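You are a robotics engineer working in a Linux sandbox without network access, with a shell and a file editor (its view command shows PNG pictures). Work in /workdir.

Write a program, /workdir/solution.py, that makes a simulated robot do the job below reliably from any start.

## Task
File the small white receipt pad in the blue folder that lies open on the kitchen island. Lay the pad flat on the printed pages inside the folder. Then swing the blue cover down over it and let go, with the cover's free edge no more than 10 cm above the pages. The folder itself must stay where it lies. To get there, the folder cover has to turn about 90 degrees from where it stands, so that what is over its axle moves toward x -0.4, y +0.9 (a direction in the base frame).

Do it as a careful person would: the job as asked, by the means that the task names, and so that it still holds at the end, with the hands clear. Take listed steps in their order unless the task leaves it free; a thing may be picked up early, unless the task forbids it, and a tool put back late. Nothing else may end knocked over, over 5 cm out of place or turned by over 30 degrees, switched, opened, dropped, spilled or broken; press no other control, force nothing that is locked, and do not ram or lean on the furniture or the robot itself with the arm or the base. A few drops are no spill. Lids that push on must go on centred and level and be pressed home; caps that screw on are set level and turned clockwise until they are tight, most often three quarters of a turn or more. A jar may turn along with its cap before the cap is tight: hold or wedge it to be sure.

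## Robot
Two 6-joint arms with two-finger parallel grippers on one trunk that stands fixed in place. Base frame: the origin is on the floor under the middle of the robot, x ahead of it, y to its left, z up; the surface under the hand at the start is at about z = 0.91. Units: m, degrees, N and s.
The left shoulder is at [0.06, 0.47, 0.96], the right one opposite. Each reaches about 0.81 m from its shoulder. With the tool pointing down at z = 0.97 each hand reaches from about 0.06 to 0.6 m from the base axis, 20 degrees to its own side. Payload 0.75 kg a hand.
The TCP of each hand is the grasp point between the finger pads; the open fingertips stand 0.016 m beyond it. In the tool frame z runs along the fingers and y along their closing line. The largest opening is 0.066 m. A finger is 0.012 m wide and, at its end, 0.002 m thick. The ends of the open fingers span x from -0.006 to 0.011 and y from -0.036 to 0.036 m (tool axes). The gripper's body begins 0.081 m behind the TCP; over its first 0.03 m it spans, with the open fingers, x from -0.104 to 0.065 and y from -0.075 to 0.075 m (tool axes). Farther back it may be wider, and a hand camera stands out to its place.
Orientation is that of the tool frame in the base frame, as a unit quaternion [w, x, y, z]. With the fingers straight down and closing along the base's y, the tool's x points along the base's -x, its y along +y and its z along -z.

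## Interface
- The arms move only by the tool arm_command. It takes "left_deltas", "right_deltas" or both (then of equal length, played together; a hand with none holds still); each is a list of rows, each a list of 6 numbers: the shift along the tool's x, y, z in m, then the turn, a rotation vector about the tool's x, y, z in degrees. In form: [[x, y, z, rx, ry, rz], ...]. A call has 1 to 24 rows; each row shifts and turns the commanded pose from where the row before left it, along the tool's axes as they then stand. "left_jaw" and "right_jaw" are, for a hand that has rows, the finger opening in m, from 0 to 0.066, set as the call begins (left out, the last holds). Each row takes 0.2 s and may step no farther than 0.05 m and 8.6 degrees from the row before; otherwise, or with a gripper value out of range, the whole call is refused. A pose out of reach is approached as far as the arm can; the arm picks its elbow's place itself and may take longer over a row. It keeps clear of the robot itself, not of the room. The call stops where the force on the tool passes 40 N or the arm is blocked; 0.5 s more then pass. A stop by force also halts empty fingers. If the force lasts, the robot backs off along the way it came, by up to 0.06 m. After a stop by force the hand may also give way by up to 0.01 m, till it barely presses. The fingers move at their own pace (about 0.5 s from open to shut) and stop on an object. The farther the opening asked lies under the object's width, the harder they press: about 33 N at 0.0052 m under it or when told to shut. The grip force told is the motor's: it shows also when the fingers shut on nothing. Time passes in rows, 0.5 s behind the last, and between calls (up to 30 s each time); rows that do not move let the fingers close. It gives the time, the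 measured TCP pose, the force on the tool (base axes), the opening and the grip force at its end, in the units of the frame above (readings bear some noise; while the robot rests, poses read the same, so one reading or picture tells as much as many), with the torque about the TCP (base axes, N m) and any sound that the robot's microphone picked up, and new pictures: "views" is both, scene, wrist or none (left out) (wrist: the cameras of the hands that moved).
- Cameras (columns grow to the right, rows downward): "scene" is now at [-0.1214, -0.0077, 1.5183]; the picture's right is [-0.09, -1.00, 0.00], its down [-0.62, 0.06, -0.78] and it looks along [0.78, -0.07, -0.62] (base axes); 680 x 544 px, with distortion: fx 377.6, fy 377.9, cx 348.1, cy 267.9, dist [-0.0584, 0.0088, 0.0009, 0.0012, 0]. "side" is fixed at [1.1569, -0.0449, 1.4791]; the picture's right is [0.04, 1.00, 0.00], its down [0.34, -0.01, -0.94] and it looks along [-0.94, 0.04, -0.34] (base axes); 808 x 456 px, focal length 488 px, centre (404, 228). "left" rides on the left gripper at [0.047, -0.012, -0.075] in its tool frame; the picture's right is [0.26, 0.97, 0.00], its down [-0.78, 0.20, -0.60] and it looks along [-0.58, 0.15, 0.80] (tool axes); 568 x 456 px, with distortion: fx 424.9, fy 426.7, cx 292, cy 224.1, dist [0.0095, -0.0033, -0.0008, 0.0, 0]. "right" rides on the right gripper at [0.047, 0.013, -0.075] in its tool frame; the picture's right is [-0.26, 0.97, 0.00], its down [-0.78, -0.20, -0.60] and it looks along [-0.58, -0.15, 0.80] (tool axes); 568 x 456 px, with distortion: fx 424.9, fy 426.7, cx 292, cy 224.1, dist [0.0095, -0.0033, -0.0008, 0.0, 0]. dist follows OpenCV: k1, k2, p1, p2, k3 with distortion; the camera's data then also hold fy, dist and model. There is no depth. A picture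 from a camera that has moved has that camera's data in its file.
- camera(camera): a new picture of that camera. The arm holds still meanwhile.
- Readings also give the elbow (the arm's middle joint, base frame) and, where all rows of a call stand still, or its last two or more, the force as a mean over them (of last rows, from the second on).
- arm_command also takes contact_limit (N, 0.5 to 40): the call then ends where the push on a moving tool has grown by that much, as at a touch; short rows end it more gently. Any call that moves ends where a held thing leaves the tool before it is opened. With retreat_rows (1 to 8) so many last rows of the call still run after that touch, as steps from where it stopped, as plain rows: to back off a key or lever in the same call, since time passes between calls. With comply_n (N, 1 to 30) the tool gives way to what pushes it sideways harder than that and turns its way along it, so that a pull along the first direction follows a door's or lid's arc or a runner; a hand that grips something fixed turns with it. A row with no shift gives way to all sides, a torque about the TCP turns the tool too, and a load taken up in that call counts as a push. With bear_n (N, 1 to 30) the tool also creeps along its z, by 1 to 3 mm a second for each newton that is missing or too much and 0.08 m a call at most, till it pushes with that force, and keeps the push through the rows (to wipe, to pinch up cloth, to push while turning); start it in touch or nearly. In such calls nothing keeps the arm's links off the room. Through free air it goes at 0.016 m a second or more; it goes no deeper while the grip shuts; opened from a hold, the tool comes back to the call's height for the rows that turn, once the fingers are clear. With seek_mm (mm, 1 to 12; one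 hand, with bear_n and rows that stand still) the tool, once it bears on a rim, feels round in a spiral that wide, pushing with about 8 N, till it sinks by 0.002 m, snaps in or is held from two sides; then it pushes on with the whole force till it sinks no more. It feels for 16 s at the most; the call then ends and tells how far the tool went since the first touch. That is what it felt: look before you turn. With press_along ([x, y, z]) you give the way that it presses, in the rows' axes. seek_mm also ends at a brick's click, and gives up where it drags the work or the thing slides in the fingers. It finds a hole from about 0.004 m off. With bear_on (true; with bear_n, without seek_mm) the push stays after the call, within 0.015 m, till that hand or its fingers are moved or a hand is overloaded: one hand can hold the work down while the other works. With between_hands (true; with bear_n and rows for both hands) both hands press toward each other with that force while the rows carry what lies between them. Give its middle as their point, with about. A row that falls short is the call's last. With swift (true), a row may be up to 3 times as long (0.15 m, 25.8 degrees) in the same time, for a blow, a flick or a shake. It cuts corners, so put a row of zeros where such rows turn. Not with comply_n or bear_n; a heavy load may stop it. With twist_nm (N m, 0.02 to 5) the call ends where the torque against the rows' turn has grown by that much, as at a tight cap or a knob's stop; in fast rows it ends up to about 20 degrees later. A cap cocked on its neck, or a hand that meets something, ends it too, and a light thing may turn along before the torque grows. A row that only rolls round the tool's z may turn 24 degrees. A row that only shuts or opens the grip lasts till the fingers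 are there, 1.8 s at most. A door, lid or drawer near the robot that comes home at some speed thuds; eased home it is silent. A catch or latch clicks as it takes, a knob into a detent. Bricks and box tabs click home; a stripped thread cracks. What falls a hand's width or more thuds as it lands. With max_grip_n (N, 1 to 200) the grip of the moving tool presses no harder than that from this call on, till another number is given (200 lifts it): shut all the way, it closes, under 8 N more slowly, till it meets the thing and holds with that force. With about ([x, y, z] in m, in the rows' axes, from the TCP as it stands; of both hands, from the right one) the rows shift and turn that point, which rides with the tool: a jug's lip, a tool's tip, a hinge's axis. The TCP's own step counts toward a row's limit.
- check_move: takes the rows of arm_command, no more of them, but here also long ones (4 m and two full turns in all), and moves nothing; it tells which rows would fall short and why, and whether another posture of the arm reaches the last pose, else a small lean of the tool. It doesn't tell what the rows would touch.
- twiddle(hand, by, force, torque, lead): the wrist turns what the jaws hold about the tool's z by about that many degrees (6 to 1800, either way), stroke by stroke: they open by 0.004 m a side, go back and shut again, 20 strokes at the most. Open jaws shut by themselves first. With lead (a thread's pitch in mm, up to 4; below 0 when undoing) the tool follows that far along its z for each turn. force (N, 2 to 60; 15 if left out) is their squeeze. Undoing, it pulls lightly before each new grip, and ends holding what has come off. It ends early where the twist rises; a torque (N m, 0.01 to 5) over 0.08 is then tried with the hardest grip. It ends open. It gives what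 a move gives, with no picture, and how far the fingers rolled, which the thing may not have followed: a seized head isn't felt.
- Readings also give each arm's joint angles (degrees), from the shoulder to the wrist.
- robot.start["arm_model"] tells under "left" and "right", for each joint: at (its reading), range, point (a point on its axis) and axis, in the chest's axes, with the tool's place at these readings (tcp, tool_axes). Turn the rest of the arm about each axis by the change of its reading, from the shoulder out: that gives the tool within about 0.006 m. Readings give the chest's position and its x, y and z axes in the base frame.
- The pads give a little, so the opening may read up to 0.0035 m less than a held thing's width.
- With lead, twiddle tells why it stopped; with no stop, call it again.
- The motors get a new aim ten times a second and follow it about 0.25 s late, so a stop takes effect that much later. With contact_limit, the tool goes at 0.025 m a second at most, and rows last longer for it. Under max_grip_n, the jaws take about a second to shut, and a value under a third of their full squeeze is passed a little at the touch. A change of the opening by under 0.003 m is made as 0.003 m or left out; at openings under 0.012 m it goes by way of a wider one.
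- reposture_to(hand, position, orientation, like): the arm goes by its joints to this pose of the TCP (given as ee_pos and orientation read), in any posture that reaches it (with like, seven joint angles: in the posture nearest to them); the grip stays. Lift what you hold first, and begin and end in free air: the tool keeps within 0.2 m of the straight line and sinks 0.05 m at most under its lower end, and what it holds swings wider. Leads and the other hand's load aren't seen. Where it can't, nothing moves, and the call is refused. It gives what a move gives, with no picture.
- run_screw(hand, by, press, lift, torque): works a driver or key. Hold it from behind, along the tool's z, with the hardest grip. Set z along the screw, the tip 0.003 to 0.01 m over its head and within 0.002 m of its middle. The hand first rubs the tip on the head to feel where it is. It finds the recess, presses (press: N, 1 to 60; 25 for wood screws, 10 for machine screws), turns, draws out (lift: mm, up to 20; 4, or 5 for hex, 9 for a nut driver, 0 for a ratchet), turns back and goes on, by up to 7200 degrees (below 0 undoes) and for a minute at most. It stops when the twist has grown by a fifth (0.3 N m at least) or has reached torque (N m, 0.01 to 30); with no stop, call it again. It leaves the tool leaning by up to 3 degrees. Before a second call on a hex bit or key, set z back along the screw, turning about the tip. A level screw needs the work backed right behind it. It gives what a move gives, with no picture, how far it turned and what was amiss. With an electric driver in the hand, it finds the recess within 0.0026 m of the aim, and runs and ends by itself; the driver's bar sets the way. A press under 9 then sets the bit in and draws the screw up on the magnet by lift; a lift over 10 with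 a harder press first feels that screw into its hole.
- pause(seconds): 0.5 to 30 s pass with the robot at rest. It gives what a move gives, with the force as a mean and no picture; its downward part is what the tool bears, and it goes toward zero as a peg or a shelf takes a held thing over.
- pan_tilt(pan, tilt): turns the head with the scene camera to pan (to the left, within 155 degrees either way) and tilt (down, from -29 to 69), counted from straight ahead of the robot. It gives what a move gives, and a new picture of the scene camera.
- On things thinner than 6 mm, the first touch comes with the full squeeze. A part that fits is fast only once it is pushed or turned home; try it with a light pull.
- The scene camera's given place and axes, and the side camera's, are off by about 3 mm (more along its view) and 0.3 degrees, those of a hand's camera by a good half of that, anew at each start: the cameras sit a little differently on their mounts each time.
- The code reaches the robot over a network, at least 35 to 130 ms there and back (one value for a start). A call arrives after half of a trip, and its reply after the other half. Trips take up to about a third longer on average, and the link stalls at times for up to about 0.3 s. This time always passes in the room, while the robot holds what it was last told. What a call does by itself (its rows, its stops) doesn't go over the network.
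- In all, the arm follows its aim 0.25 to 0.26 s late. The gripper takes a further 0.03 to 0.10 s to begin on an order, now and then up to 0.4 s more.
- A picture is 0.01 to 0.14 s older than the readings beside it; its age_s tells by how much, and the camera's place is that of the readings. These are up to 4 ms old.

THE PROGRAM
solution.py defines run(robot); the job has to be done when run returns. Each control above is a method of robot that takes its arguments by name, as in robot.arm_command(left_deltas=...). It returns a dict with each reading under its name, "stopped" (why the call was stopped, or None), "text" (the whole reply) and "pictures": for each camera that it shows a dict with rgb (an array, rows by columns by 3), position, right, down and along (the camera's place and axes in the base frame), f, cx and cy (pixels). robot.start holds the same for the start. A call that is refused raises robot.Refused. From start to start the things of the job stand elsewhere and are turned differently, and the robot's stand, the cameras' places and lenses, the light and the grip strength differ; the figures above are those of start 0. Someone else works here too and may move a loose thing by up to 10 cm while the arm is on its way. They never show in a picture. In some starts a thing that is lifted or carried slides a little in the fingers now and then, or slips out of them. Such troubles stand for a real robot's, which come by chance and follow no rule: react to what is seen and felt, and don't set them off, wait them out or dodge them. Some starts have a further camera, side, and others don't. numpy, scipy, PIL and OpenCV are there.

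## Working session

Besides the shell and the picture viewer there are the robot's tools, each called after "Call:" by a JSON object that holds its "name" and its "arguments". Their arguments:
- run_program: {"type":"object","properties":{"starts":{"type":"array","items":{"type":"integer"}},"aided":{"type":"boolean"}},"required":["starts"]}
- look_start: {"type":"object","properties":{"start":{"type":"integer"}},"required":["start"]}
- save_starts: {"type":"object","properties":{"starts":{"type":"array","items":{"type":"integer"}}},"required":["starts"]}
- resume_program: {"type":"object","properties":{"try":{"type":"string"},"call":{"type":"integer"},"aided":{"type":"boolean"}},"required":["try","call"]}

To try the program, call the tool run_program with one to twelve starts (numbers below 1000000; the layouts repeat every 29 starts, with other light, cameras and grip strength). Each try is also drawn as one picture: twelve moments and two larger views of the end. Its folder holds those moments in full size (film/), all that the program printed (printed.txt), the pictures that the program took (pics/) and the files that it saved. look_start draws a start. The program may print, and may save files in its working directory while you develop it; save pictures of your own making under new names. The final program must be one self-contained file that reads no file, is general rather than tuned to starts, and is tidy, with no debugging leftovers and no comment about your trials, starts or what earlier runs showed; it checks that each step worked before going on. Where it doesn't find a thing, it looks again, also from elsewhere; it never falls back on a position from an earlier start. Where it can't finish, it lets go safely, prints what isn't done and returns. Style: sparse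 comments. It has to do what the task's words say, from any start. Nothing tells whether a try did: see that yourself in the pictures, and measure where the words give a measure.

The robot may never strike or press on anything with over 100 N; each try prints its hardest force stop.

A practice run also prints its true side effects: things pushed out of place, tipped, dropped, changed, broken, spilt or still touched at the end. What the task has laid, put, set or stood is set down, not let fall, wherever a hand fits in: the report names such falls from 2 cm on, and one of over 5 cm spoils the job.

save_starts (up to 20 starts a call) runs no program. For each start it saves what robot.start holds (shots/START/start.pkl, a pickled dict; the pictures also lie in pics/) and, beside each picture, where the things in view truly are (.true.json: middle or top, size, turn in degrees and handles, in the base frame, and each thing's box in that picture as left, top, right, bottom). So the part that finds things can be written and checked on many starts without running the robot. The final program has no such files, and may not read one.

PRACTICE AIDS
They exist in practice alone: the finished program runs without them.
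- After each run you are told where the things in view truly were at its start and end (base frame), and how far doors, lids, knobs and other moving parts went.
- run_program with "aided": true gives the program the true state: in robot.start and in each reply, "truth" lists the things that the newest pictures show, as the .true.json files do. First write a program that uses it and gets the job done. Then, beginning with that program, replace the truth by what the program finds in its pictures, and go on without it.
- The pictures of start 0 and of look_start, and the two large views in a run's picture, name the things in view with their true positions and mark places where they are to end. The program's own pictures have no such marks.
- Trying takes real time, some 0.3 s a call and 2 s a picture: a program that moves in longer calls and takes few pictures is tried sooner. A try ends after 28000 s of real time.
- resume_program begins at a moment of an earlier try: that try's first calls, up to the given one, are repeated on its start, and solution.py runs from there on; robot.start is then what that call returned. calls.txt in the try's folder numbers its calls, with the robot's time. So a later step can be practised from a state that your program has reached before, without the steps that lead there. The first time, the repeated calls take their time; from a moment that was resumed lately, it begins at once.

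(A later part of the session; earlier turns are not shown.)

```bash
cd /workdir; cat dev/p1_head.py dev/p2_vision.py
```

```text
"""File the receipt pad in the open folder, then swing the cover down.

The pad is wider than the jaws, so it is slid part way over the island's edge
and taken by its faces. All places are in the frame that the scene camera
sees; each arm learns its own offsets from that frame with its hand camera.
Angles are in radians.
"""
from contextlib import suppress
from functools import cached_property
from itertools import product
from typing import NamedTuple

import cv2
import numpy as np
from scipy.ndimage import gaussian_filter1d, map_coordinates
from scipy.optimize import least_squares, minimize
from scipy.signal import find_peaks
from scipy.spatial.transform import Rotation

DEG = np.pi / 180
X, Y, Z = np.eye(3)

TOP = 0.91
PAD = np.array([0.12, 0.09, 0.008])
FOLDER = np.array([0.30, 0.22, 0.026])
COVER = np.array([0.312, 0.23, 0.004])
PAGES = TOP + FOLDER[2]
HINGE = np.array([-0.156, 0.0, 0.002])
PAGE_PICTURE = np.array([[-0.042, -0.003, 0], [0.128, -0.003, 0], [0.128, 0.058, 0], [-0.042, 0.058, 0]])
COVER_OPEN = 100 * DEG

TIP = 0.016
WIDE = 0.066
GRASP_JAW = 0.056
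GRIP_DEPTH = 0.034
BALANCE = 0.015
PAD_SEEN = 0.48
FOLDER_SEEN = 300
COVER_SHUT = 14 * DEG
ROLLS = np.array([-90, 90]) * DEG


class Failure(Exception):
    """A step could not be done."""


# ---------------------------------------------------------------- geometry

def turn(axis, angle):
    vectors = np.asarray(angle, float)[..., None] * axis
    return Rotation.from_rotvec(vectors.reshape(-1, 3)).as_matrix().reshape(*vectors.shape, 3)


def rotvec(matrix):
    return Rotation.from_matrix(matrix).as_rotvec()


def wrap(angle, period=2 * np.pi):
    return (angle + period / 2) % period - period / 2


def norm(vectors):
    return np.linalg.norm(vectors, axis=-1)


def first(items):
    return items[0]


def lattice(*ranges):
    return np.stack(np.meshgrid(*ranges, indexing='ij'), -1).reshape(-1, len(ranges))


def rectangle(size):
    return np.array([[-1, -1, 0], [1, -1, 0], [1, 1, 0], [-1, 1, 0]]) * size / 2


def outline(corners, per_side):
    share = np.arange(per_side)[:, None] / per_side
    return np.concatenate([a + share * (b - a) for a, b in zip(corners, np.roll(corners, -1, 0))])


PAD_RIM = outline(rectangle(PAD), 6)


def box_distance(points, centre, axes, size):
    beyond = np.abs((points - centre) @ axes) - np.asarray(size) / 2
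    return norm(np.maximum(beyond, 0)) + np.minimum(beyond.max(-1), 0)


class Pose(NamedTuple):
    """A place and its axes (as columns); either may be a stack of many."""
    p: np.ndarray
    R: np.ndarray

    def place(self, points):
        return self.p[..., None, :] + points @ np.swapaxes(self.R, -1, -2)

    def local(self, points):
        return (points - self.p) @ self.R

    def shifted(self, by):
        return Pose(self.p + by, self.R)

    def toward(self, other, share):
        return Pose(self.p + np.multiply.outer(share, other.p - self.p),
                    self.R @ turn(rotvec(self.R.T @ other.R), share))

    def at(self, index):
        return Pose(self.p[index], self.R[index])

    @property
    def yaw(self):
        return np.arctan2(self.R[1, 0], self.R[0, 0])


def level(x, y, z, yaw):
    return Pose(np.stack(np.broadcast_arrays(x, y, z), -1), turn(Z, yaw))


def cover_pose(folder, angle):
    """The cover's middle; x runs from the hinge to the free edge, z out of its outer face."""
    axes = folder.R @ turn(Y, -angle)
    return Pose(folder.p + folder.R @ HINGE + axes[..., 0] * COVER[0] / 2, axes)


# ------------------------------------------------------------------ vision

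class View:
    """A picture with its camera."""

    def __init__(self, picture):
        self.rgb = np.asarray(picture['rgb'], np.float32)
        self.pose = Pose(np.array(picture['position'], float),
                         np.column_stack([picture[k] for k in ('right', 'down', 'along')]))
        self.focal = np.array([picture['f'], picture.get('fy', picture['f'])])
        self.centre = np.array([picture['cx'], picture['cy']])
        self.dist = picture.get('dist', np.zeros(5))
        self.clear = np.ones(self.rgb.shape[:2], np.float32)

    def project(self, points):
        local = self.pose.local(points)
        depth = np.maximum(local[..., 2], 1e-3)
        x, y = np.clip(local[..., 0] / depth, -1.6, 1.6), np.clip(local[..., 1] / depth, -1.4, 1.4)
        k1, k2, p1, p2, k3 = self.dist
        r = x * x + y * y
        gain = 1 + r * (k1 + r * (k2 + r * k3))
        bent = np.stack([x * gain + 2 * p1 * x * y + p2 * (r + 2 * x * x),
                         y * gain + p1 * (r + 2 * y * y) + 2 * p2 * x * y], -1)
        return bent * self.focal + self.centre

    def flat(self, grid):
        """Log brightness on a grid of places, and which of them are in plain view."""
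        pixels = self.project(grid).astype(np.float32)
        cell = norm(grid[0, 0] - grid[0, 1]) * self.focal[0] / norm(grid.mean((0, 1)) - self.pose.p)
        grey = blur(self.rgb.min(2), max(0.4 * cell, 0.3))
        grey = cv2.remap(grey, pixels, None, cv2.INTER_CUBIC, borderMode=cv2.BORDER_REPLICATE)
        return np.log(np.maximum(grey, 0) + 20), cv2.remap(self.plain, pixels, None, cv2.INTER_LINEAR) > 0.99

    @cached_property
    def plain(self):
        return self.clear * (blur(self.blueness(), 1.5) < 0.2)

    def hide(self, centres, radii):
        """Mark the dark pixels inside these spheres as hidden by the robot."""
        mask = np.zeros(self.clear.shape, np.uint8)
        for pixel, depth, radius in zip(self.project(centres), self.pose.local(centres)[:, 2], radii):
            if depth > 0.01:
                cv2.circle(mask, tuple(int(v) for v in pixel), int(self.focal[0] * (radius + 0.02) / depth), 1, -1)
        mask &= (blur(self.rgb.max(2), 1) < 110) & (blur(self.redness(), 1) < 0.5)
        self.clear[cv2.dilate(mask, np.ones((5, 5))) > 0] = 0

    def blueness(self):
        r, g, b = np.moveaxis(blur(self.rgb, 0.7), 2, 0)
        hue = (g - r) / np.maximum(b - r, 1)
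        return np.clip(((b - r) / (b + 10) - 0.10) / 0.2, 0, 1) * np.clip((0.27 - abs(hue - 0.44)) / 0.07, 0, 1)

    def redness(self):
        r, g, b = np.moveaxis(blur(self.rgb, 0.7), 2, 0)
        depth = (r - g) / (r + 10)
        return np.clip((depth - 0.10) / 0.12, 0, 1) * (depth < 0.55) * (abs(g - b) < 0.35 * (r - g))


def blur(image, sigma):
    return cv2.GaussianBlur(np.asarray(image, np.float32), (0, 0), sigma)


def sample(image, rows, columns):
    return map_coordinates(image, [rows, columns], order=1, mode='nearest')


def plane_grid(pose, half_x, half_y, cell):
    xs, ys = np.arange(-half_x, half_x, cell), np.arange(-half_y, half_y, cell)
    return pose.place(lattice(xs, ys, [0.0])).reshape(len(xs), len(ys), 3)


def climb(score, start, steps):
    """The nearest maximum of score, and its value."""
    simplex = np.vstack([np.zeros(len(steps)), np.eye(len(steps))])
    found = minimize(lambda v: -score(start + v * steps), simplex[0], method='Nelder-Mead',
                     options={'initial_simplex': simplex, 'xatol': 0.02, 'fatol': np.inf})
    return start + found.x * steps, -found.fun


class FolderFit:
    """Rates guesses (x, y, yaw, cover angle) by the blue of the cover and the red picture on the top page."""

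    def __init__(self, view):
        self.view = view
        blue = view.blueness()
        self.blue = np.cumsum((2 * blue - 1) * view.clear, 1)
        # Missing red costs little, since the pad may lie on the picture.
        self.red = np.cumsum((1.3 * view.redness() - 0.3) * (1 - blue) * view.clear, 1)

    def enclosed(self, row_sums, points):
        pixels = self.view.project(points)
        following = np.roll(pixels, -1, -2)
        middle, rise = (pixels + following) / 2, (following - pixels)[..., 1]
        sums = sample(row_sums, middle[..., 1], middle[..., 0] - 0.5)
        return (sums * rise).sum(-1) * np.sign((middle[..., 0] * rise).sum(-1))

    def score(self, v, detail=40):
        folder = level(v[..., 0], v[..., 1], PAGES, v[..., 2])
        cover = cover_pose(folder, v[..., 3]).place(outline(rectangle(COVER), detail))
        picture = folder.place(outline(PAGE_PICTURE, detail // 2))
        return self.enclosed(self.blue, cover) + self.enclosed(self.red, picture)

    def refine(self, guess):
        def rate(v):
            return self.score(v) - 5 * ((v[3] - guess[3]) / DEG) ** 2
        found, _ = climb(rate, guess, np.array([0.01, 0.01, 0.06, 0.02]))
        found, score = climb(rate, found, np.array([0.003, 0.003, 0.02, 0.01]))
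        return score, level(found[0], found[1], PAGES, found[2]), found[3]

    def best(self, guesses, count):
        return max(map(self.refine, guesses[np.argsort(-self.score(guesses, 8))[:count]]), key=first)


def find_folder(view):
    """The middle of the top page (x away from the hinge) and the cover's angle, or None."""
    guesses = lattice(np.arange(0.2, 0.76, 0.02), np.arange(-0.4, 0.46, 0.02), np.arange(0, 360, 10) * DEG,
                      [COVER_OPEN])
    score, folder, angle = FolderFit(view).best(guesses, 6)
    return (folder, angle) if score > FOLDER_SEEN else None


def folder_change(view, folder, angle):
    """The folder and the cover's angle if the picture clearly shows them otherwise than given, else None."""
    fit, given = FolderFit(view), np.array([*folder.p[:2], folder.yaw, angle])
    shifts = np.arange(-0.12, 0.121, 0.02)
    moved = fit.best(given + lattice(shifts, shifts, np.arange(-30, 31, 10) * DEG, [0]), 2)
    swung = fit.best(lattice(*given[:3, None], np.arange(0, 171) * DEG), 1)
    score, folder, angle = max(moved, swung, key=first)
    return (folder, angle) if 0.9 * score > max(fit.score(given), 0) + FOLDER_SEEN else None


def step_profile(view, grid, folder):
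    """The step in brightness across each row of the grid, as far as most of the row has it."""
    grey, seen = view.flat(grid)
    seen = cv2.erode((seen & (box_distance(grid, *folder, FOLDER + 0.08) > 0)).astype(np.uint8), np.ones((9, 1)))
    step = np.ma.array(gaussian_filter1d(grey, 1.6, axis=0, order=1), mask=seen == 0)
    pieces = np.ma.column_stack([piece.mean(1) for piece in np.array_split(step, 24, 1)])
    return np.ma.median(pieces, 1).filled(0) * (pieces.count(1) >= 4)


def find_edge(view, folder):
    """The island's front edge (x points onto the top): the first long straight step. None if there is none."""
    yaws = np.arange(-12, 12.1, 0.4) * DEG
    middles = [level(folder.p[0] - 0.13, folder.p[1] - 0.1, TOP, yaw) for yaw in yaws]
    profiles = np.abs([step_profile(view, plane_grid(middle, 0.17, 0.55, 0.001)[:, ::3], folder) for middle in middles])
    best = (profiles ** 2).sum(1).argmax()
    peaks = find_peaks(profiles[best], height=0.011, distance=8)[0]
    return middles[best].shifted(middles[best].R[:, 0] * (0.001 * peaks[-1] - 0.17)) if len(peaks) else None


def edge_offsets(view, edge, folder):
    """How far inward of edge the steps to brighter lie, in a picture taken from above it."""
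    grid = plane_grid(edge.shifted(edge.R @ [0.018, edge.local(view.pose.p)[1], 0]), 0.028, 0.24, 0.001)
    return 0.001 * find_peaks(step_profile(view, grid, folder), height=0.03, distance=4)[0] - 0.01


class PadFit:
    """Rates guesses (x, y, yaw) of the pad's top face in a level patch: blank inside, with a step at its outline."""
    CELL = 0.002
    RIMS = [outline(rectangle(PAD + grow), 30) for grow in (-0.004, 0.004, 0.016)]
    FACE = lattice(np.linspace(-0.052, 0.052, 12), np.linspace(-0.037, 0.037, 8), [0.0])

    def __init__(self, view, middle, half_x, half_y, patterned):
        self.grid = plane_grid(level(*middle, 0.0), half_x + 0.09, half_y + 0.09, self.CELL)
        self.within = (abs(self.grid - middle)[..., :2] < [half_x, half_y]).all(-1)
        grey, seen = view.flat(self.grid)
        self.layers = np.dstack([grey, seen, 0 * grey])
        seen &= patterned(self.grid)
        if seen.sum() > 500:
            smooth = blur(grey, 2.0)
            bright = np.percentile(smooth[seen], 70)
            rough = np.sqrt(blur((blur(grey, 0.8) - smooth) ** 2, 1.5))
            usual = np.percentile(rough[seen & (smooth > bright - 0.25)], 65) + 1e-6
            blank = np.minimum(2.5 - 5 * rough / usual, (smooth - bright + 0.3) / 0.1)
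            self.layers[..., 2] = np.clip(blank, -1, 1) * seen

    def values(self, pose, points):
        """Brightness, visibility and blankness at these points of the pad."""
        cells = ((pose.place(points) - self.grid[0, 0])[..., 1::-1] / self.CELL).astype(np.float32)
        found = cv2.remap(self.layers, cells.reshape(-1, len(points), 2), None, cv2.INTER_LINEAR)
        return np.moveaxis(found.reshape(*cells.shape[:-1], 3), -1, 0)

    def score(self, v):
        pose = self.pose(v)
        inner, outer, ring, face = (self.values(pose, points) for points in (*self.RIMS, self.FACE))
        step = np.arcsinh((inner[0] - outer[0]) / 0.04) * inner[1] * outer[1]
        step = step.reshape(*step.shape[:-1], 12, -1).mean(-1)
        # One end bears a printed word, so only the blanker end counts.
        rows = face[2].reshape(*step.shape[:-1], 4, -1).mean(-1)
        blank = (rows.sum(-1) - np.minimum(rows[..., 0], rows[..., -1])) / 3
        return 0.6 * np.tanh(np.maximum(step, -0.7 * step) / 2).mean(-1) + 0.32 * blank - 0.08 * ring[2].mean(-1)

    def pose(self, v):
        return level(v[..., 0], v[..., 1], self.grid[0, 0, 2], v[..., 2])

    def nearby(self, guess, reach):
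        shifts = np.arange(-reach, reach + 0.001, 0.003)
        guesses = guess + lattice(shifts, shifts, np.array([-4, 0, 4]) * DEG)
        scores = self.score(guesses)
        return scores.max(), guesses[scores.argmax()]

    def refine(self, guess):
        found, score = climb(self.score, np.array(guess), np.array([0.002, 0.002, 0.02]))
        return score, self.pose(found)

    def best(self, allowed=True):
        offsets = plane_grid(level(0, 0, 0, 0.0), 0.0881, 0.0881, self.CELL)
        guesses = []
        for yaw in np.arange(0, 180, 12) * DEG:
            outside = box_distance(offsets, 0, turn(Z, yaw), PAD + Z)
            inner, ring = outside < -0.005, (outside > 0) & (outside < 0.012)
            scores = cv2.filter2D(self.layers[..., 2], -1, 0.7 * inner / inner.sum() - 0.3 * ring / ring.sum())
            scores[~(self.within & allowed)] = -9
            for _ in range(2):
                place = self.grid[np.unravel_index(scores.argmax(), scores.shape)]
                guesses.append(self.nearby([*place[:2], yaw], 0.021))
                scores[abs(self.grid - place).max(-1) < 0.03] = -9
        return max((self.refine(guess) for _, guess in sorted(guesses, key=first)[-4:]), key=first)


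def match_speckles(mine, usable, reference, reach):
    """Pairs of grid cells where patches of mine reappear in reference."""
    half, pairs = 14, []
    rim = half + reach
    usable = cv2.erode(usable.astype(np.uint8), np.ones((2 * half + 5,) * 2))
    for i, j in product(range(rim, mine.shape[0] - rim, 12), range(rim, mine.shape[1] - rim, 12)):
        if not usable[i, j]:
            continue
        match = cv2.matchTemplate(reference[i - rim:i + rim + 1, j - rim:j + rim + 1],
                                  mine[i - half:i + half + 1, j - half:j + half + 1], cv2.TM_CCOEFF_NORMED)
        _, peak, _, (b, a) = cv2.minMaxLoc(match)
        if peak > 0.5 and 0 < min(a, b) and max(a, b) < 2 * reach:
            before, after = match[[a - 1, a], [b, b - 1]], match[[a + 1, a], [b, b + 1]]
            fine = 0.5 * (before - after) / (before + after - 2 * peak - 1e-6)
            pairs.append([(i, j), fine + [i + a - reach, j + b - reach]])
    return np.array(pairs).reshape(-1, 2, 2)


def locate_camera(view, scene, bare):
    """Correct a hand camera's pose by matching the top's speckles with the scene picture."""
    cell, guess = 0.001, view.pose
    ahead = guess.p + guess.R[:, 2] * 0.22
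    grid = plane_grid(level(ahead[0], ahead[1], TOP, 0.0), 0.24, 0.24, cell)
    grey, seen = scene.flat(grid)
    reference, usable = blur(grey, 0.7) - blur(grey, 5), seen & bare(grid)

    def misfit(v, places, pixels):
        view.pose = Pose(guess.p + v[:3], turn(v[3:], 1) @ guess.R)
        return np.concatenate([(view.project(places) - pixels).ravel(), 100 * v[:3], 10 * v[3:]])

    change = np.zeros(6)
    for reach in (50, 12, 4):
        grey, seen = view.flat(grid)
        pairs = match_speckles(blur(grey, 1.6) - blur(grey, 5), usable & seen, reference, reach)
        if len(pairs) >= 10:
            agree = cv2.estimateAffine2D(pairs[:, 0].copy(), pairs[:, 1].copy(), ransacReprojThreshold=2.5)[1]
            pairs = pairs[agree.ravel() > 0]
        if len(pairs) < (10 if reach > 4 else 25):
            view.pose = guess
            return False
        places = grid[0, 0] + np.pad(pairs, ((0, 0), (0, 0), (0, 1))) * cell
        data = places[:, 1], view.project(places[:, 0])
        change = least_squares(misfit, change, loss='soft_l1', x_scale=0.01, args=data).x
        misfit(change, *data)
    return True
```

```bash
cd /workdir; cat dev/p3_arm.py dev/p4_plan.py
```

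```text
# -------------------------------------------------------------------- arms

TOOL_AXES = np.array([[0.0, 0, 1], [0, 1, 0], [-1, 0, 0]])
# Spheres (x, y, z, radius) in the tool frame; the finger's are for shut jaws, tip first.
FINGER = np.array([[0.002, 0.002, 0.010, 0.007], [0, 0.004, -0.008, 0.010], [0, 0.007, -0.030, 0.015],
                   [0.013, 0.011, -0.060, 0.018], [-0.013, 0.011, -0.060, 0.018]])
HAND = np.array([[x, y, -0.096, 0.02] for x in (-0.018, 0.018) for y in (-0.059, -0.03, 0, 0.03, 0.059)]
                + [[-0.05, 0, -0.11, 0.03], [-0.08, 0, -0.105, 0.032], [-0.08, 0, -0.135, 0.03],
                   [0.045, 0, -0.082, 0.028], [0, 0, -0.135, 0.04], [0, 0, -0.17, 0.04], [0, 0, -0.2, 0.04]])
TIP_SPHERES = 4
LEVERS = np.array([0.45, 0.45, 0.4, 0.2, 0.2, 0.06])


def hand_axes(yaw, pitch, roll=0.0):
    """Tool axes for fingers that point along yaw and, by pitch, downward."""
    return turn(Z, yaw) @ turn(Y, pitch) @ turn(X, roll) @ TOOL_AXES


def tip_at(point, axes, tip=TIP * Z):
    return Pose(point - axes @ tip, axes)


class Arm:
    """One arm. Joint vectors hold waist, upper arm's rise, elbow, forearm roll, wrist pitch and spin."""

    def __init__(self, robot, name):
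        self.robot, self.name, self.reply = robot, name, robot.start
        model = robot.start['arm_model'][name]
        points = np.array([*model['point'], model['tcp']]) + robot.start['chest position']
        self.shoulder = points[1]
        self.lengths = norm(np.diff(points[[1, 3, 5, 7]], axis=0))
        self.aim = self.reading()
        self.home = self.goal = self.joints_for(self.aim)
        self.trend = np.zeros(6)
        travel = np.delete(np.array(model['range']) - np.array(model['at'])[:, None], 2, 0) * DEG
        travel[1] = -travel[1, ::-1]
        self.limits = self.home[:, None] + travel + [4 * DEG, -4 * DEG]
        # The wrist stays bent one way, clear of its singular straight posture.
        self.limits[4, 0] = 14 * DEG
        camera = View(robot.start['pictures'][name]).pose
        self.mount = Pose(self.aim.local(camera.p), self.aim.R.T @ camera.R)
        self.jaw = WIDE
        self.offsets = np.zeros(12)
        self.sightings = []

    def reading(self):
        w, x, y, z = self.reply[f'{self.name}_orientation']
        return Pose(np.array(self.reply[f'{self.name}_ee_pos']), Rotation.from_quat([x, y, z, w]).as_matrix())

    @property
    def joints(self):
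        return self.joints_for(self.reading())

    @property
    def pose(self):
        return self.forward(self.joints)

    @property
    def reach(self):
        return norm((self.pose.p - self.shoulder)[:2])

    @property
    def gap(self):
        return self.reply[f'{self.name}_finger_gap']

    def chain(self, q):
        """Elbow, wrist and tool pose as the motors read them."""
        upper = turn(Z, q[..., 0]) @ turn(Y, -q[..., 1])
        fore = upper @ turn(Y, q[..., 2])
        tool = fore @ turn(X, q[..., 3]) @ turn(Y, q[..., 4]) @ turn(X, q[..., 5]) @ TOOL_AXES
        elbow = self.shoulder + upper[..., 0] * self.lengths[0]
        wrist = elbow + fore[..., 0] * self.lengths[1]
        return elbow, wrist, Pose(wrist + tool[..., 2] * self.lengths[2], tool)

    def joints_for(self, read):
        a, b, c = self.lengths
        reach = read.p - read.R[..., 2] * c - self.shoulder
        span = norm(reach)
        waist = np.arctan2(reach[..., 1], reach[..., 0])
        elbow = np.arccos(np.clip((span ** 2 - a * a - b * b) / (2 * a * b), -1, 1))
        rise = np.arcsin(reach[..., 2] / span) + np.arctan2(b * np.sin(elbow), a + b * np.cos(elbow))
        m = np.swapaxes(turn(Z, waist) @ turn(Y, elbow - rise), -1, -2) @ read.R @ TOOL_AXES.T
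        return np.stack([waist, rise, elbow, np.arctan2(m[..., 1, 0], -m[..., 2, 0]),
                         np.arccos(np.clip(m[..., 0, 0], -1, 1)), np.arctan2(m[..., 0, 1], m[..., 0, 2])], -1)

    def forward(self, q):
        return self.chain(q + self.offsets[:6])[2].shifted(self.offsets[6:9])

    def solve(self, pose):
        return self.joints_for(pose.shifted(-self.offsets[6:9])) - self.offsets[:6]

    def allows(self, q):
        return ((q > self.limits[:, 0]) & (q < self.limits[:, 1])).all(-1) & (q[..., 2] > 22 * DEG)

    def camera(self, q):
        tool = self.forward(q)
        return Pose(tool.p + tool.R @ (self.mount.p + self.offsets[9:]), tool.R @ self.mount.R)

    def spheres(self, q, jaw, load=()):
        """Centres and radii: fingertips first, the upper arm's three last."""
        finger = FINGER + [0, jaw / 2, 0, 0]
        local = np.vstack([np.stack([finger, finger * [1, -1, 1, 1]], 1).reshape(-1, 4), HAND, *load])
        elbow, wrist, tool = self.chain(q + self.offsets[:6])
        links = [wrist + share * (elbow - wrist) for share in np.linspace(0.12, 1, 8)]
        links += [elbow + share * (self.shoulder - elbow) for share in (0.1, 0.35, 0.6)]
        centres = np.concatenate([tool.place(local[:, :3]), np.stack(links, -2)], -2)
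        return centres + self.offsets[6:9], np.concatenate([local[:, 3], [0.04] * 3, [0.03] * 5, [0.05] * 3])

    def learn(self, camera):
        """Fit joint, base and camera offsets to all true camera poses so far; old ones count less."""
        self.sightings.append((self.joints, *camera))
        q, places, axes = (np.array(column) for column in zip(*self.sightings))
        weight = np.maximum(0.7 ** np.arange(len(q)), 0.4)[::-1, None]
        spread = np.array([1.2 * DEG] * 3 + [4 * DEG] * 3 + [0.007, 0.007, 0.003] + [0.002] * 3)

        def misfit(offsets):
            self.offsets = offsets
            model = self.camera(q)
            errors = np.hstack([(model.p - places) / 0.0015, rotvec(model.R @ np.swapaxes(axes, 1, 2)) / 0.006])
            return np.concatenate([(weight * errors).ravel(), offsets / spread])

        self.offsets = least_squares(misfit, self.offsets, loss='soft_l1', f_scale=2, x_scale=spread).x

    def send(self, rows, **options):
        self.reply = self.robot.arm_command(**{f'{self.name}_deltas': np.asarray(rows).tolist()}, **options)
        read = self.reading()
        astray = norm(read.p - self.aim.p) > 0.05 or norm(rotvec(read.R.T @ self.aim.R)) > 9 * DEG
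        DBG(self, options, astray)  #DEV
        if self.reply['stopped'] or astray:
            self.aim, self.goal, self.trend = read, self.joints, np.zeros(6)
        return not (self.reply['stopped'] or astray)

    def lead(self, path, pressing):
        """The path with the joints' friction fed forward; the shoulder's grows as it lifts a longer reach."""
        trends = [self.trend]
        for step in np.diff(path, axis=0):
            trends.append(self.trend if pressing else np.clip(trends[-1] + step / (0.15 * DEG), -1, 1))
        self.trend, trends = trends[-1], np.array(trends)
        reach = norm((self.chain(path)[2].p - self.shoulder)[:, :2])
        friction = np.tile([0.12, 0, 0.5, 0, 0, 0], (len(path), 1))
        friction[:, 1] = np.where(trends[:, 1] > 0, 0.1 + 2.8 * reach, np.maximum(0.9 - 1.5 * reach, 0))
        return path + trends * friction * DEG

    def follow(self, path, speed=0.16, pressing=False):
        """Move through these joint vectors. False if the arm was stopped."""
        path = densify(np.vstack([self.goal, path]), DEG)
        for slower in (1, 2, 3):
            if self.play(path, speed / slower, pressing):
                return True
            # At a long reach, the joints' friction alone can read as a force that stops the arm.
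            if 'force' not in str(self.reply['stopped']) or self.reach < 0.5:
                break
            path = path[norm((path - self.goal) * LEVERS).argmin():]
        return False

    def play(self, path, speed, pressing):
        """Send the path as rows that ease in and out."""
        path = densify(np.vstack([self.goal, path]), 0.2 * DEG)
        self.goal = path[-1]
        path = self.lead(path, pressing)
        poses = self.chain(path)[2]
        cost = np.max([norm(np.diff(poses.p, axis=0)) / (0.2 * speed),
                       norm(rotvec(np.swapaxes(poses.R[:-1], 1, 2) @ poses.R[1:])) / min(7.5 * DEG, 1.5 * speed),
                       abs(np.diff(path, axis=0)).max(1) / (9 * DEG)], 0)
        clock = np.append(0, np.cumsum(cost + 1e-9))
        count = int(np.ceil(clock[-1])) + 2
        pace = np.minimum(np.minimum(np.arange(1, count + 1), np.arange(count, 0, -1)), 3)
        ticks = np.cumsum(pace) / pace.sum() * clock[-1]
        poses = self.chain(np.column_stack([np.interp(ticks, clock, joint) for joint in path.T]))[2]
        for call in np.array_split(np.arange(count), -(-count // 24)):
            rows = []
            for pose in map(poses.at, call):
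                rows.append([*self.aim.local(pose.p), *rotvec(self.aim.R.T @ pose.R) / DEG])
                self.aim = pose
            if not self.send(rows):
                return False
        return True

    def line(self, *poses, **options):
        """Move the tool straight from one pose to the next."""
        stops = [self.forward(self.goal), *poses]
        path = np.vstack([self.solve(a.toward(b, np.linspace(0, 1, 13))) for a, b in zip(stops, stops[1:])])
        if abs(np.diff(path, axis=0)).max() > 60 * DEG:
            raise Failure(f'the {self.name} arm cannot move straight there')
        return self.follow(path, **options)

    def approach(self, pose, speed, shares=(0.45, 0.8, 1)):
        """Move straight to pose in stages, each making up for the lag of the soft joints."""
        start = self.pose
        for share in shares:
            lag = self.forward(self.goal).p - self.pose.p
            if not self.line(start.toward(pose, share).shifted(lag), speed=speed):
                return False
        return True

    def touch_down(self, depth):
        """Lower the tool in small steps until it no longer follows, and so presses; a long arm is softer."""
        step, held_up = 0.002, 0.0
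        enough = 0.0025 * max(1, self.reach / 0.42) ** 2
        for _ in range(round(depth / step)):
            height = self.pose.p[2]
            if not self.line(self.forward(self.goal).shifted(-step * Z), speed=0.02):
                return False
            missing = step - (height - self.pose.p[2])
            held_up = held_up + missing if missing > step / 2 else 0.0
            if held_up > enough:
                return True
        return False

    def set_jaw(self, opening):
        if opening != self.jaw:
            self.jaw = opening
            self.send(np.zeros((3, 6)), **{f'{self.name}_jaw': opening})


def densify(path, step):
    parts = [np.linspace(a, b, int(abs(b - a).max() / step) + 1, endpoint=False) for a, b in zip(path, path[1:])]
    return np.vstack([*parts, path[-1]])


# ---------------------------------------------------------------- planning

class Hold(NamedTuple):
    """How the pad sits in the jaws: the hand's roll, the pad's yaw from the fingers, its middle past the TCP."""
    roll: float
    skew: float
    middle: float

    @property
    def near(self):
        """From the pad's middle to where the fingers cross its outline."""
        return 0.5 / max(abs(np.cos(self.skew)) / PAD[0], abs(np.sin(self.skew)) / PAD[1])

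    @property
    def far(self):
        """From the pad's middle to its foremost corner."""
        return (abs(np.cos(self.skew)) * PAD[0] + abs(np.sin(self.skew)) * PAD[1]) / 2

    def spheres(self):
        ahead, aside, _ = turn(Z, self.skew) @ outline(rectangle(PAD - 0.012), 4).T
        return np.column_stack([aside * np.sign(self.roll), 0 * aside, ahead + self.middle, 0 * aside + 0.012])


class Room:
    """What the arms must keep clear of, and the choice of poses and ways among it."""

    def __init__(self, arms, edge, folder, angle):
        self.arms, self.edge, self.folder, self.angle = arms, edge, folder, angle
        self.random = np.random.default_rng(0)

    def boxes(self, angle):
        def behind(depth, height):
            return self.edge.p + self.edge.R @ [depth + 1, 0, height - 1], self.edge.R, [2, 4, 2]
        stand = ([-0.08, 0, 0.435], np.eye(3), [0.54, 1.24, 0.8])
        mast = ([-0.17, 0, 1.2], np.eye(3), [0.14, 0.16, 0.8])
        # The depth of the island is taken as full of things, taller toward the back.
        return [behind(0, 0), behind(0.31, 0.05), behind(0.42, 0.1), behind(0.5, 0.36), stand, mast,
                (*self.folder.shifted(-Z * FOLDER[2] / 2), FOLDER), (*cover_pose(self.folder, angle), COVER)]

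    def clearance(self, arm, q, jaw, load=(), touching=False, angle=None):
        """The least gap around the arm for each joint vector; -1 where it is out of reach."""
        gaps, allowed = np.full(len(q), -1.0), arm.allows(q)
        if not allowed.any():
            return gaps
        centres, radii = arm.spheres(q[allowed], jaw, load)
        near = np.min([box_distance(centres, *box) for box in self.boxes(self.angle if angle is None else angle)], 0)
        for other in self.arms:
            base = box_distance(centres[:, :-3], other.shoulder - 0.05 * Z, np.eye(3), [0.04, 0.04, 0.1]) - 0.05
            near[:, :-3] = np.minimum(near[:, :-3], base)
            if other is not arm:
                elbow, wrist, tool = other.chain(other.joints)
                for point, radius in ((elbow, 0.08), (wrist, 0.08), ((wrist + tool.p) / 2, 0.12)):
                    near = np.minimum(near, norm(centres - point) - radius)
        gaps[allowed] = (near - radii)[:, TIP_SPHERES * touching:].min(1)
        return gaps

    def choose(self, arm, stages, cost, least=0.006, ample=0.03):
        """The best of many candidate motions as (cost, index), or (inf, None).

        A stage is a stack with one pose for each candidate, and its options for clearance.
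        """
        cost, best = np.array(cost, float), (np.inf, None)
        for alive in np.array_split(np.argsort(cost), len(cost) // 1000 + 1):
            last = None
            for poses, options in stages:
                if not len(alive := alive[cost[alive] < best[0]]):
                    break
                q = arm.solve(poses.at(alive))
                gaps = self.clearance(arm, q, **options)
                swing = abs(q - (arm.joints if last is None else arm.solve(last.at(alive)))).max(1)
                slack = np.minimum(q - arm.limits[:, 0], arm.limits[:, 1] - q).min(1)
                strain = np.clip(1 - slack / 0.3, 0, 1) + np.clip(2 - q[:, 2] / (22 * DEG), 0, 1)
                cost[alive] += 0.15 * swing + (3 * np.clip(1 - gaps / ample, 0, 1) + 0.7 * strain) / len(stages)
                alive, last = alive[(gaps > least) & ((swing < 60 * DEG) | (last is None))], poses
            best = min([best, *zip(cost[alive], alive)], key=first)
        return best

    def route(self, arm, goal, load=()):
        """A short clear joint path from where the arm is. A load stays over the island where it can."""
        start = np.clip(arm.goal, arm.limits[:, 0] + 1e-3, arm.limits[:, 1] - 1e-3)
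        start[2] = max(start[2], 22.1 * DEG)
        ends = np.array([start, goal])
        end_gaps = self.clearance(arm, ends, arm.jaw, load)
        bounds = np.clip([ends.min(0) - 0.9, ends.max(0) + 0.9], *arm.limits.T)

        def is_clear(q):
            eased = end_gaps - 0.004 + 0.03 * norm(q[:, None] - ends)
            ahead = self.edge.local(arm.forward(q).place(0.035 * Z[None]))[:, 0, 0]
            return (self.clearance(arm, q, arm.jaw, load) > np.minimum(margin, eased.min(1))) & (ahead > inward)

        demands = [(0.035, 0.02), (0.025, 0.02)] * len(load) + [(gap, -1) for gap in (0.035, 0.025, 0.015, 0.008)]
        for margin, inward in demands:
            if is_clear(densify(ends, 2 * DEG)).all():
                return ends
            path = connect(ends, self.random.uniform(*bounds, (700, 6)), is_clear)
            if path is not None:
                return shorten(path, self.random, is_clear)
        raise Failure(f'no clear way for the {arm.name} arm')

    def plan_look(self, arm, target, above=None, heading=None):
        """A tool pose from which the hand camera looks down on target."""
        yaw, pitch, spin, distance = lattice(np.arange(0, 360, 15) * DEG, np.array([52, 65, 78, 89]) * DEG,
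                                             np.arange(0, 360, 20) * DEG, [0.22, 0.26, 0.31]).T
        camera = hand_axes(yaw, pitch, spin)
        places = target - camera[..., 2] * distance[:, None]
        poses = tip_at(places, camera @ arm.mount.R.T, arm.mount.p)
        sight = target + np.linspace(0, 1, 12)[:, None, None] * (places - target)
        cost = np.cos(pitch) + 5 * abs(distance - 0.26)
        cost += 20 * (box_distance(sight, *cover_pose(self.folder, self.angle), COVER).min(0) < 0.03)
        if above is not None:
            cost += 60 * abs(above.local(places)[:, 0])
        if heading is not None:
            cost += poses.R[..., 0] @ heading
        cost, best = self.choose(arm, [(poses, dict(jaw=WIDE))], cost, least=0.025, ample=0.05)
        return cost, None if best is None else poses.at(best)

    def plan_slide(self, arm, points):
        """Tool poses that take the shut fingertips through these points; the first and last hover."""
        yaw, pitch, spin = lattice(np.arange(0, 360, 10) * DEG, np.array([88, 75, 62, 55]) * DEG,
                                   np.arange(0, 360, 30) * DEG).T
        axes = hand_axes(yaw, pitch, spin)
        poses = [tip_at(point, axes) for point in (points[0] + 0.04 * Z, *points, points[-1] + 0.04 * Z)]
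        stages = [(pose, dict(jaw=0.0, touching=True)) for pose in poses]
        cost, best = self.choose(arm, stages, 3 * np.cos(pitch))
        return cost, None if best is None else [pose.at(best) for pose in poses]

    def plan_grasp(self, arm, pad, roll):
        """Tool poses above, before and on the overhanging pad, then lifting it."""
        yaw, pitch = lattice(np.array([0, -10, 10, -20, 20]) * DEG, np.array([8, 14, 20]) * DEG).T
        ahead = self.edge.R @ turn(Z, yaw) @ X
        near = np.array([Hold(roll, pad.yaw - self.edge.yaw - one, 0).near for one in yaw])
        # The lower fingertip stops just short of the island's face.
        middle = TIP + np.maximum((self.edge.local(pad.p)[0] + 0.005) / np.cos(yaw), near - GRIP_DEPTH)
        grip = Pose(pad.p - ahead * middle[:, None] + np.outer(0.04 * pitch - PAD[2] / 2, Z),
                    self.edge.R @ hand_axes(yaw, pitch, roll))
        before = grip.shifted(-0.06 * ahead)
        poses = [before.shifted(0.11 * Z), before, grip]
        poses += [grip.shifted(up * Z + on * ahead) for up, on in ((0.012, 0.004), (0.035, 0.03), (0.065, 0.04))]
        stages = [(pose, dict(jaw=GRASP_JAW if k < 3 else PAD[2], touching=True)) for k, pose in enumerate(poses)]
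        cost, best = self.choose(arm, stages, 2 * pitch + abs(yaw))
        return cost, None if best is None else [pose.at(best) for pose in poses]

    def plan_lay(self, arm, hold):
        """Tool poses that rest the pad's far end on the pages and draw the lower finger from under it.

        The finger turns on edge first, since the pad would cling to its rubber face.
        """
        offsets = np.arange(-0.075, 0.076, 0.015)
        u, v, yaw, pitch, steeper, twist = lattice(offsets, offsets, *(np.array(angles) * DEG for angles in (
            range(-30, 131, 10), [28, 33, 40], [6, 13, 20], [-78, 78]))).T
        middle = self.folder.place(np.column_stack([u, v, 0 * u]))
        ahead = turn(Z, yaw) @ X
        rest = tip_at(middle + ahead * hold.far + 0.009 * Z, hand_axes(yaw, pitch, hold.roll),
                      (hold.middle + hold.far) * Z)
        poses = [rest.shifted(0.03 * Z - 0.015 * ahead), rest]
        for back, height, share in ((-0.02, 0.016, 0.5), (-0.014, 0.014, 1), (0.022, 0.014, 1), (0.04, 0.06, 1)):
            poses.append(tip_at(middle - ahead * (hold.near + back) + height * Z,
                                hand_axes(yaw, pitch + steeper, hold.roll + share * twist),
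                                TIP * Z - np.sign(hold.roll) * WIDE / 2 * Y))
        stages = [(poses[0], dict(jaw=PAD[2], load=[hold.spheres()]))]
        stages += [(pose, dict(jaw=WIDE, touching=True)) for pose in poses[1:]]
        overhang = self.overhang(Pose(middle, turn(Z, yaw + hold.skew)))
        cost = 15 * np.hypot(u, v) + 40 * np.maximum(overhang + 0.02, 0) + pitch
        cost += 2.5 * abs(pitch + steeper - 50 * DEG)
        cost, best = self.choose(arm, stages, cost, least=0.008)
        return cost, None if best is None else [pose.at(best) for pose in poses]

    def beside_folder(self, places):
        """Distance from the folder as seen from above."""
        return box_distance(places, *self.folder, FOLDER + Z)

    def touches_folder(self, pad):
        return self.beside_folder(pad.place(PAD_RIM)).min() < 0

    def overhang(self, pad):
        """How far the pad's corners stand out over the pages, less a strip where they would prop the cover up."""
        corners = self.folder.local(pad.place(rectangle(PAD))) - 0.025 * X
        return (abs(corners) - FOLDER / 2 + 0.025 * X)[..., :2].max((-1, -2))

    def resting_angle(self, pad):
        """The angle at which the cover meets the pad."""
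        return np.arctan2(PAD[2], (self.folder.local(pad.place(rectangle(PAD))) - HINGE)[:, 0].min())

    def plan_shut(self, arm, end):
        """Tool poses in which the shut fingertips push the cover's outer face down to the angle end."""
        angles = np.linspace(self.angle + 11 * DEG, end, 12)
        covers = cover_pose(self.folder, angles)
        options = [dict(jaw=0.0, touching=True, angle=angle) for angle in angles]
        axes = Rotation.random(8000, self.random).as_matrix()
        spots, starts, ends = [], [], []
        for spot in lattice(COVER[0] / 2 - np.array([0.03, 0.08, 0.14]), [-0.09, -0.045, 0, 0.045, 0.09], [0.006]):
            usable = []
            for k in (0, -1):
                facing = axes[axes[..., 2] @ covers.R[k, :, 2] < -0.15]
                q = arm.solve(tip_at(covers.p[k] + covers.R[k] @ spot, facing))
                picked = np.flatnonzero(arm.allows(q))[:300]
                picked = picked[self.clearance(arm, q[picked], **options[k]) > 0.012]
                usable.append((q[picked], facing[picked]))
            (q_start, start), (q_end, finish) = usable
            pairs = self.random.permutation(np.argwhere(norm(q_start[:, None] - q_end) < 110 * DEG))[:150]
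            spots.append(np.tile(spot, (len(pairs), 1)))
            starts.append(start[pairs[:, 0]])
            ends.append(finish[pairs[:, 1]])
        spots, start, finish = np.vstack(spots), np.vstack(starts), np.vstack(ends)
        if not len(spots):
            return np.inf, None
        swing = rotvec(finish @ np.swapaxes(start, 1, 2))
        poses = [tip_at(covers.at(k).place(spots), turn(swing, share) @ start)
                 for k, share in enumerate(np.linspace(0, 1, len(angles)))]
        slant = np.mean([1 + pose.R[..., 2] @ normal for pose, normal in zip(poses, covers.R[..., 2])], 0)
        cost = 8 * (COVER[0] / 2 - spots[:, 0]) + 6 * abs(spots[:, 1]) + slant
        stages = [(poses[0], dict(jaw=0.0)), *zip(poses, options)]
        cost, best = self.choose(arm, stages, cost, least=0.008)
        return cost, None if best is None else [pose.at(best) for pose in poses]


def connect(ends, samples, is_clear):
    """Grow a tree from each end toward the samples until the trees meet. The path between the ends, or None."""
    trees = [[[end]] for end in ends]
    for count, target in enumerate(samples):
        for tree in trees[::1 if count % 2 else -1]:
            branch = tree[norm(([branch[-1] for branch in tree] - target) * LEVERS).argmin()]
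            way = densify([branch[-1], target], 2 * DEG)
            blocked = np.flatnonzero(~is_clear(way))
            if len(blocked) and blocked[0] < 3:
                break
            target = way[2 * blocked[0] // 3] if len(blocked) else target
            tree.append([*branch, target])
        else:
            if not len(blocked):
                return np.array(trees[0][-1] + trees[1][-1][-2::-1])
    return None


def shorten(path, random, is_clear):
    """Straighten random stretches of the path, in all joints or only in some."""
    path = densify(path, 2 * DEG)
    for _ in range(250):
        a, b = np.sort(np.clip(random.integers(-5, len(path) + 5, 2), 0, len(path) - 1))
        straight = random.random(6) < random.choice([0.3, 1])
        stretch = np.where(straight, np.linspace(path[a], path[b], b - a + 1), path[a:b + 1])
        if is_clear(stretch).all():
            path[a:b + 1] = stretch
    return path
```

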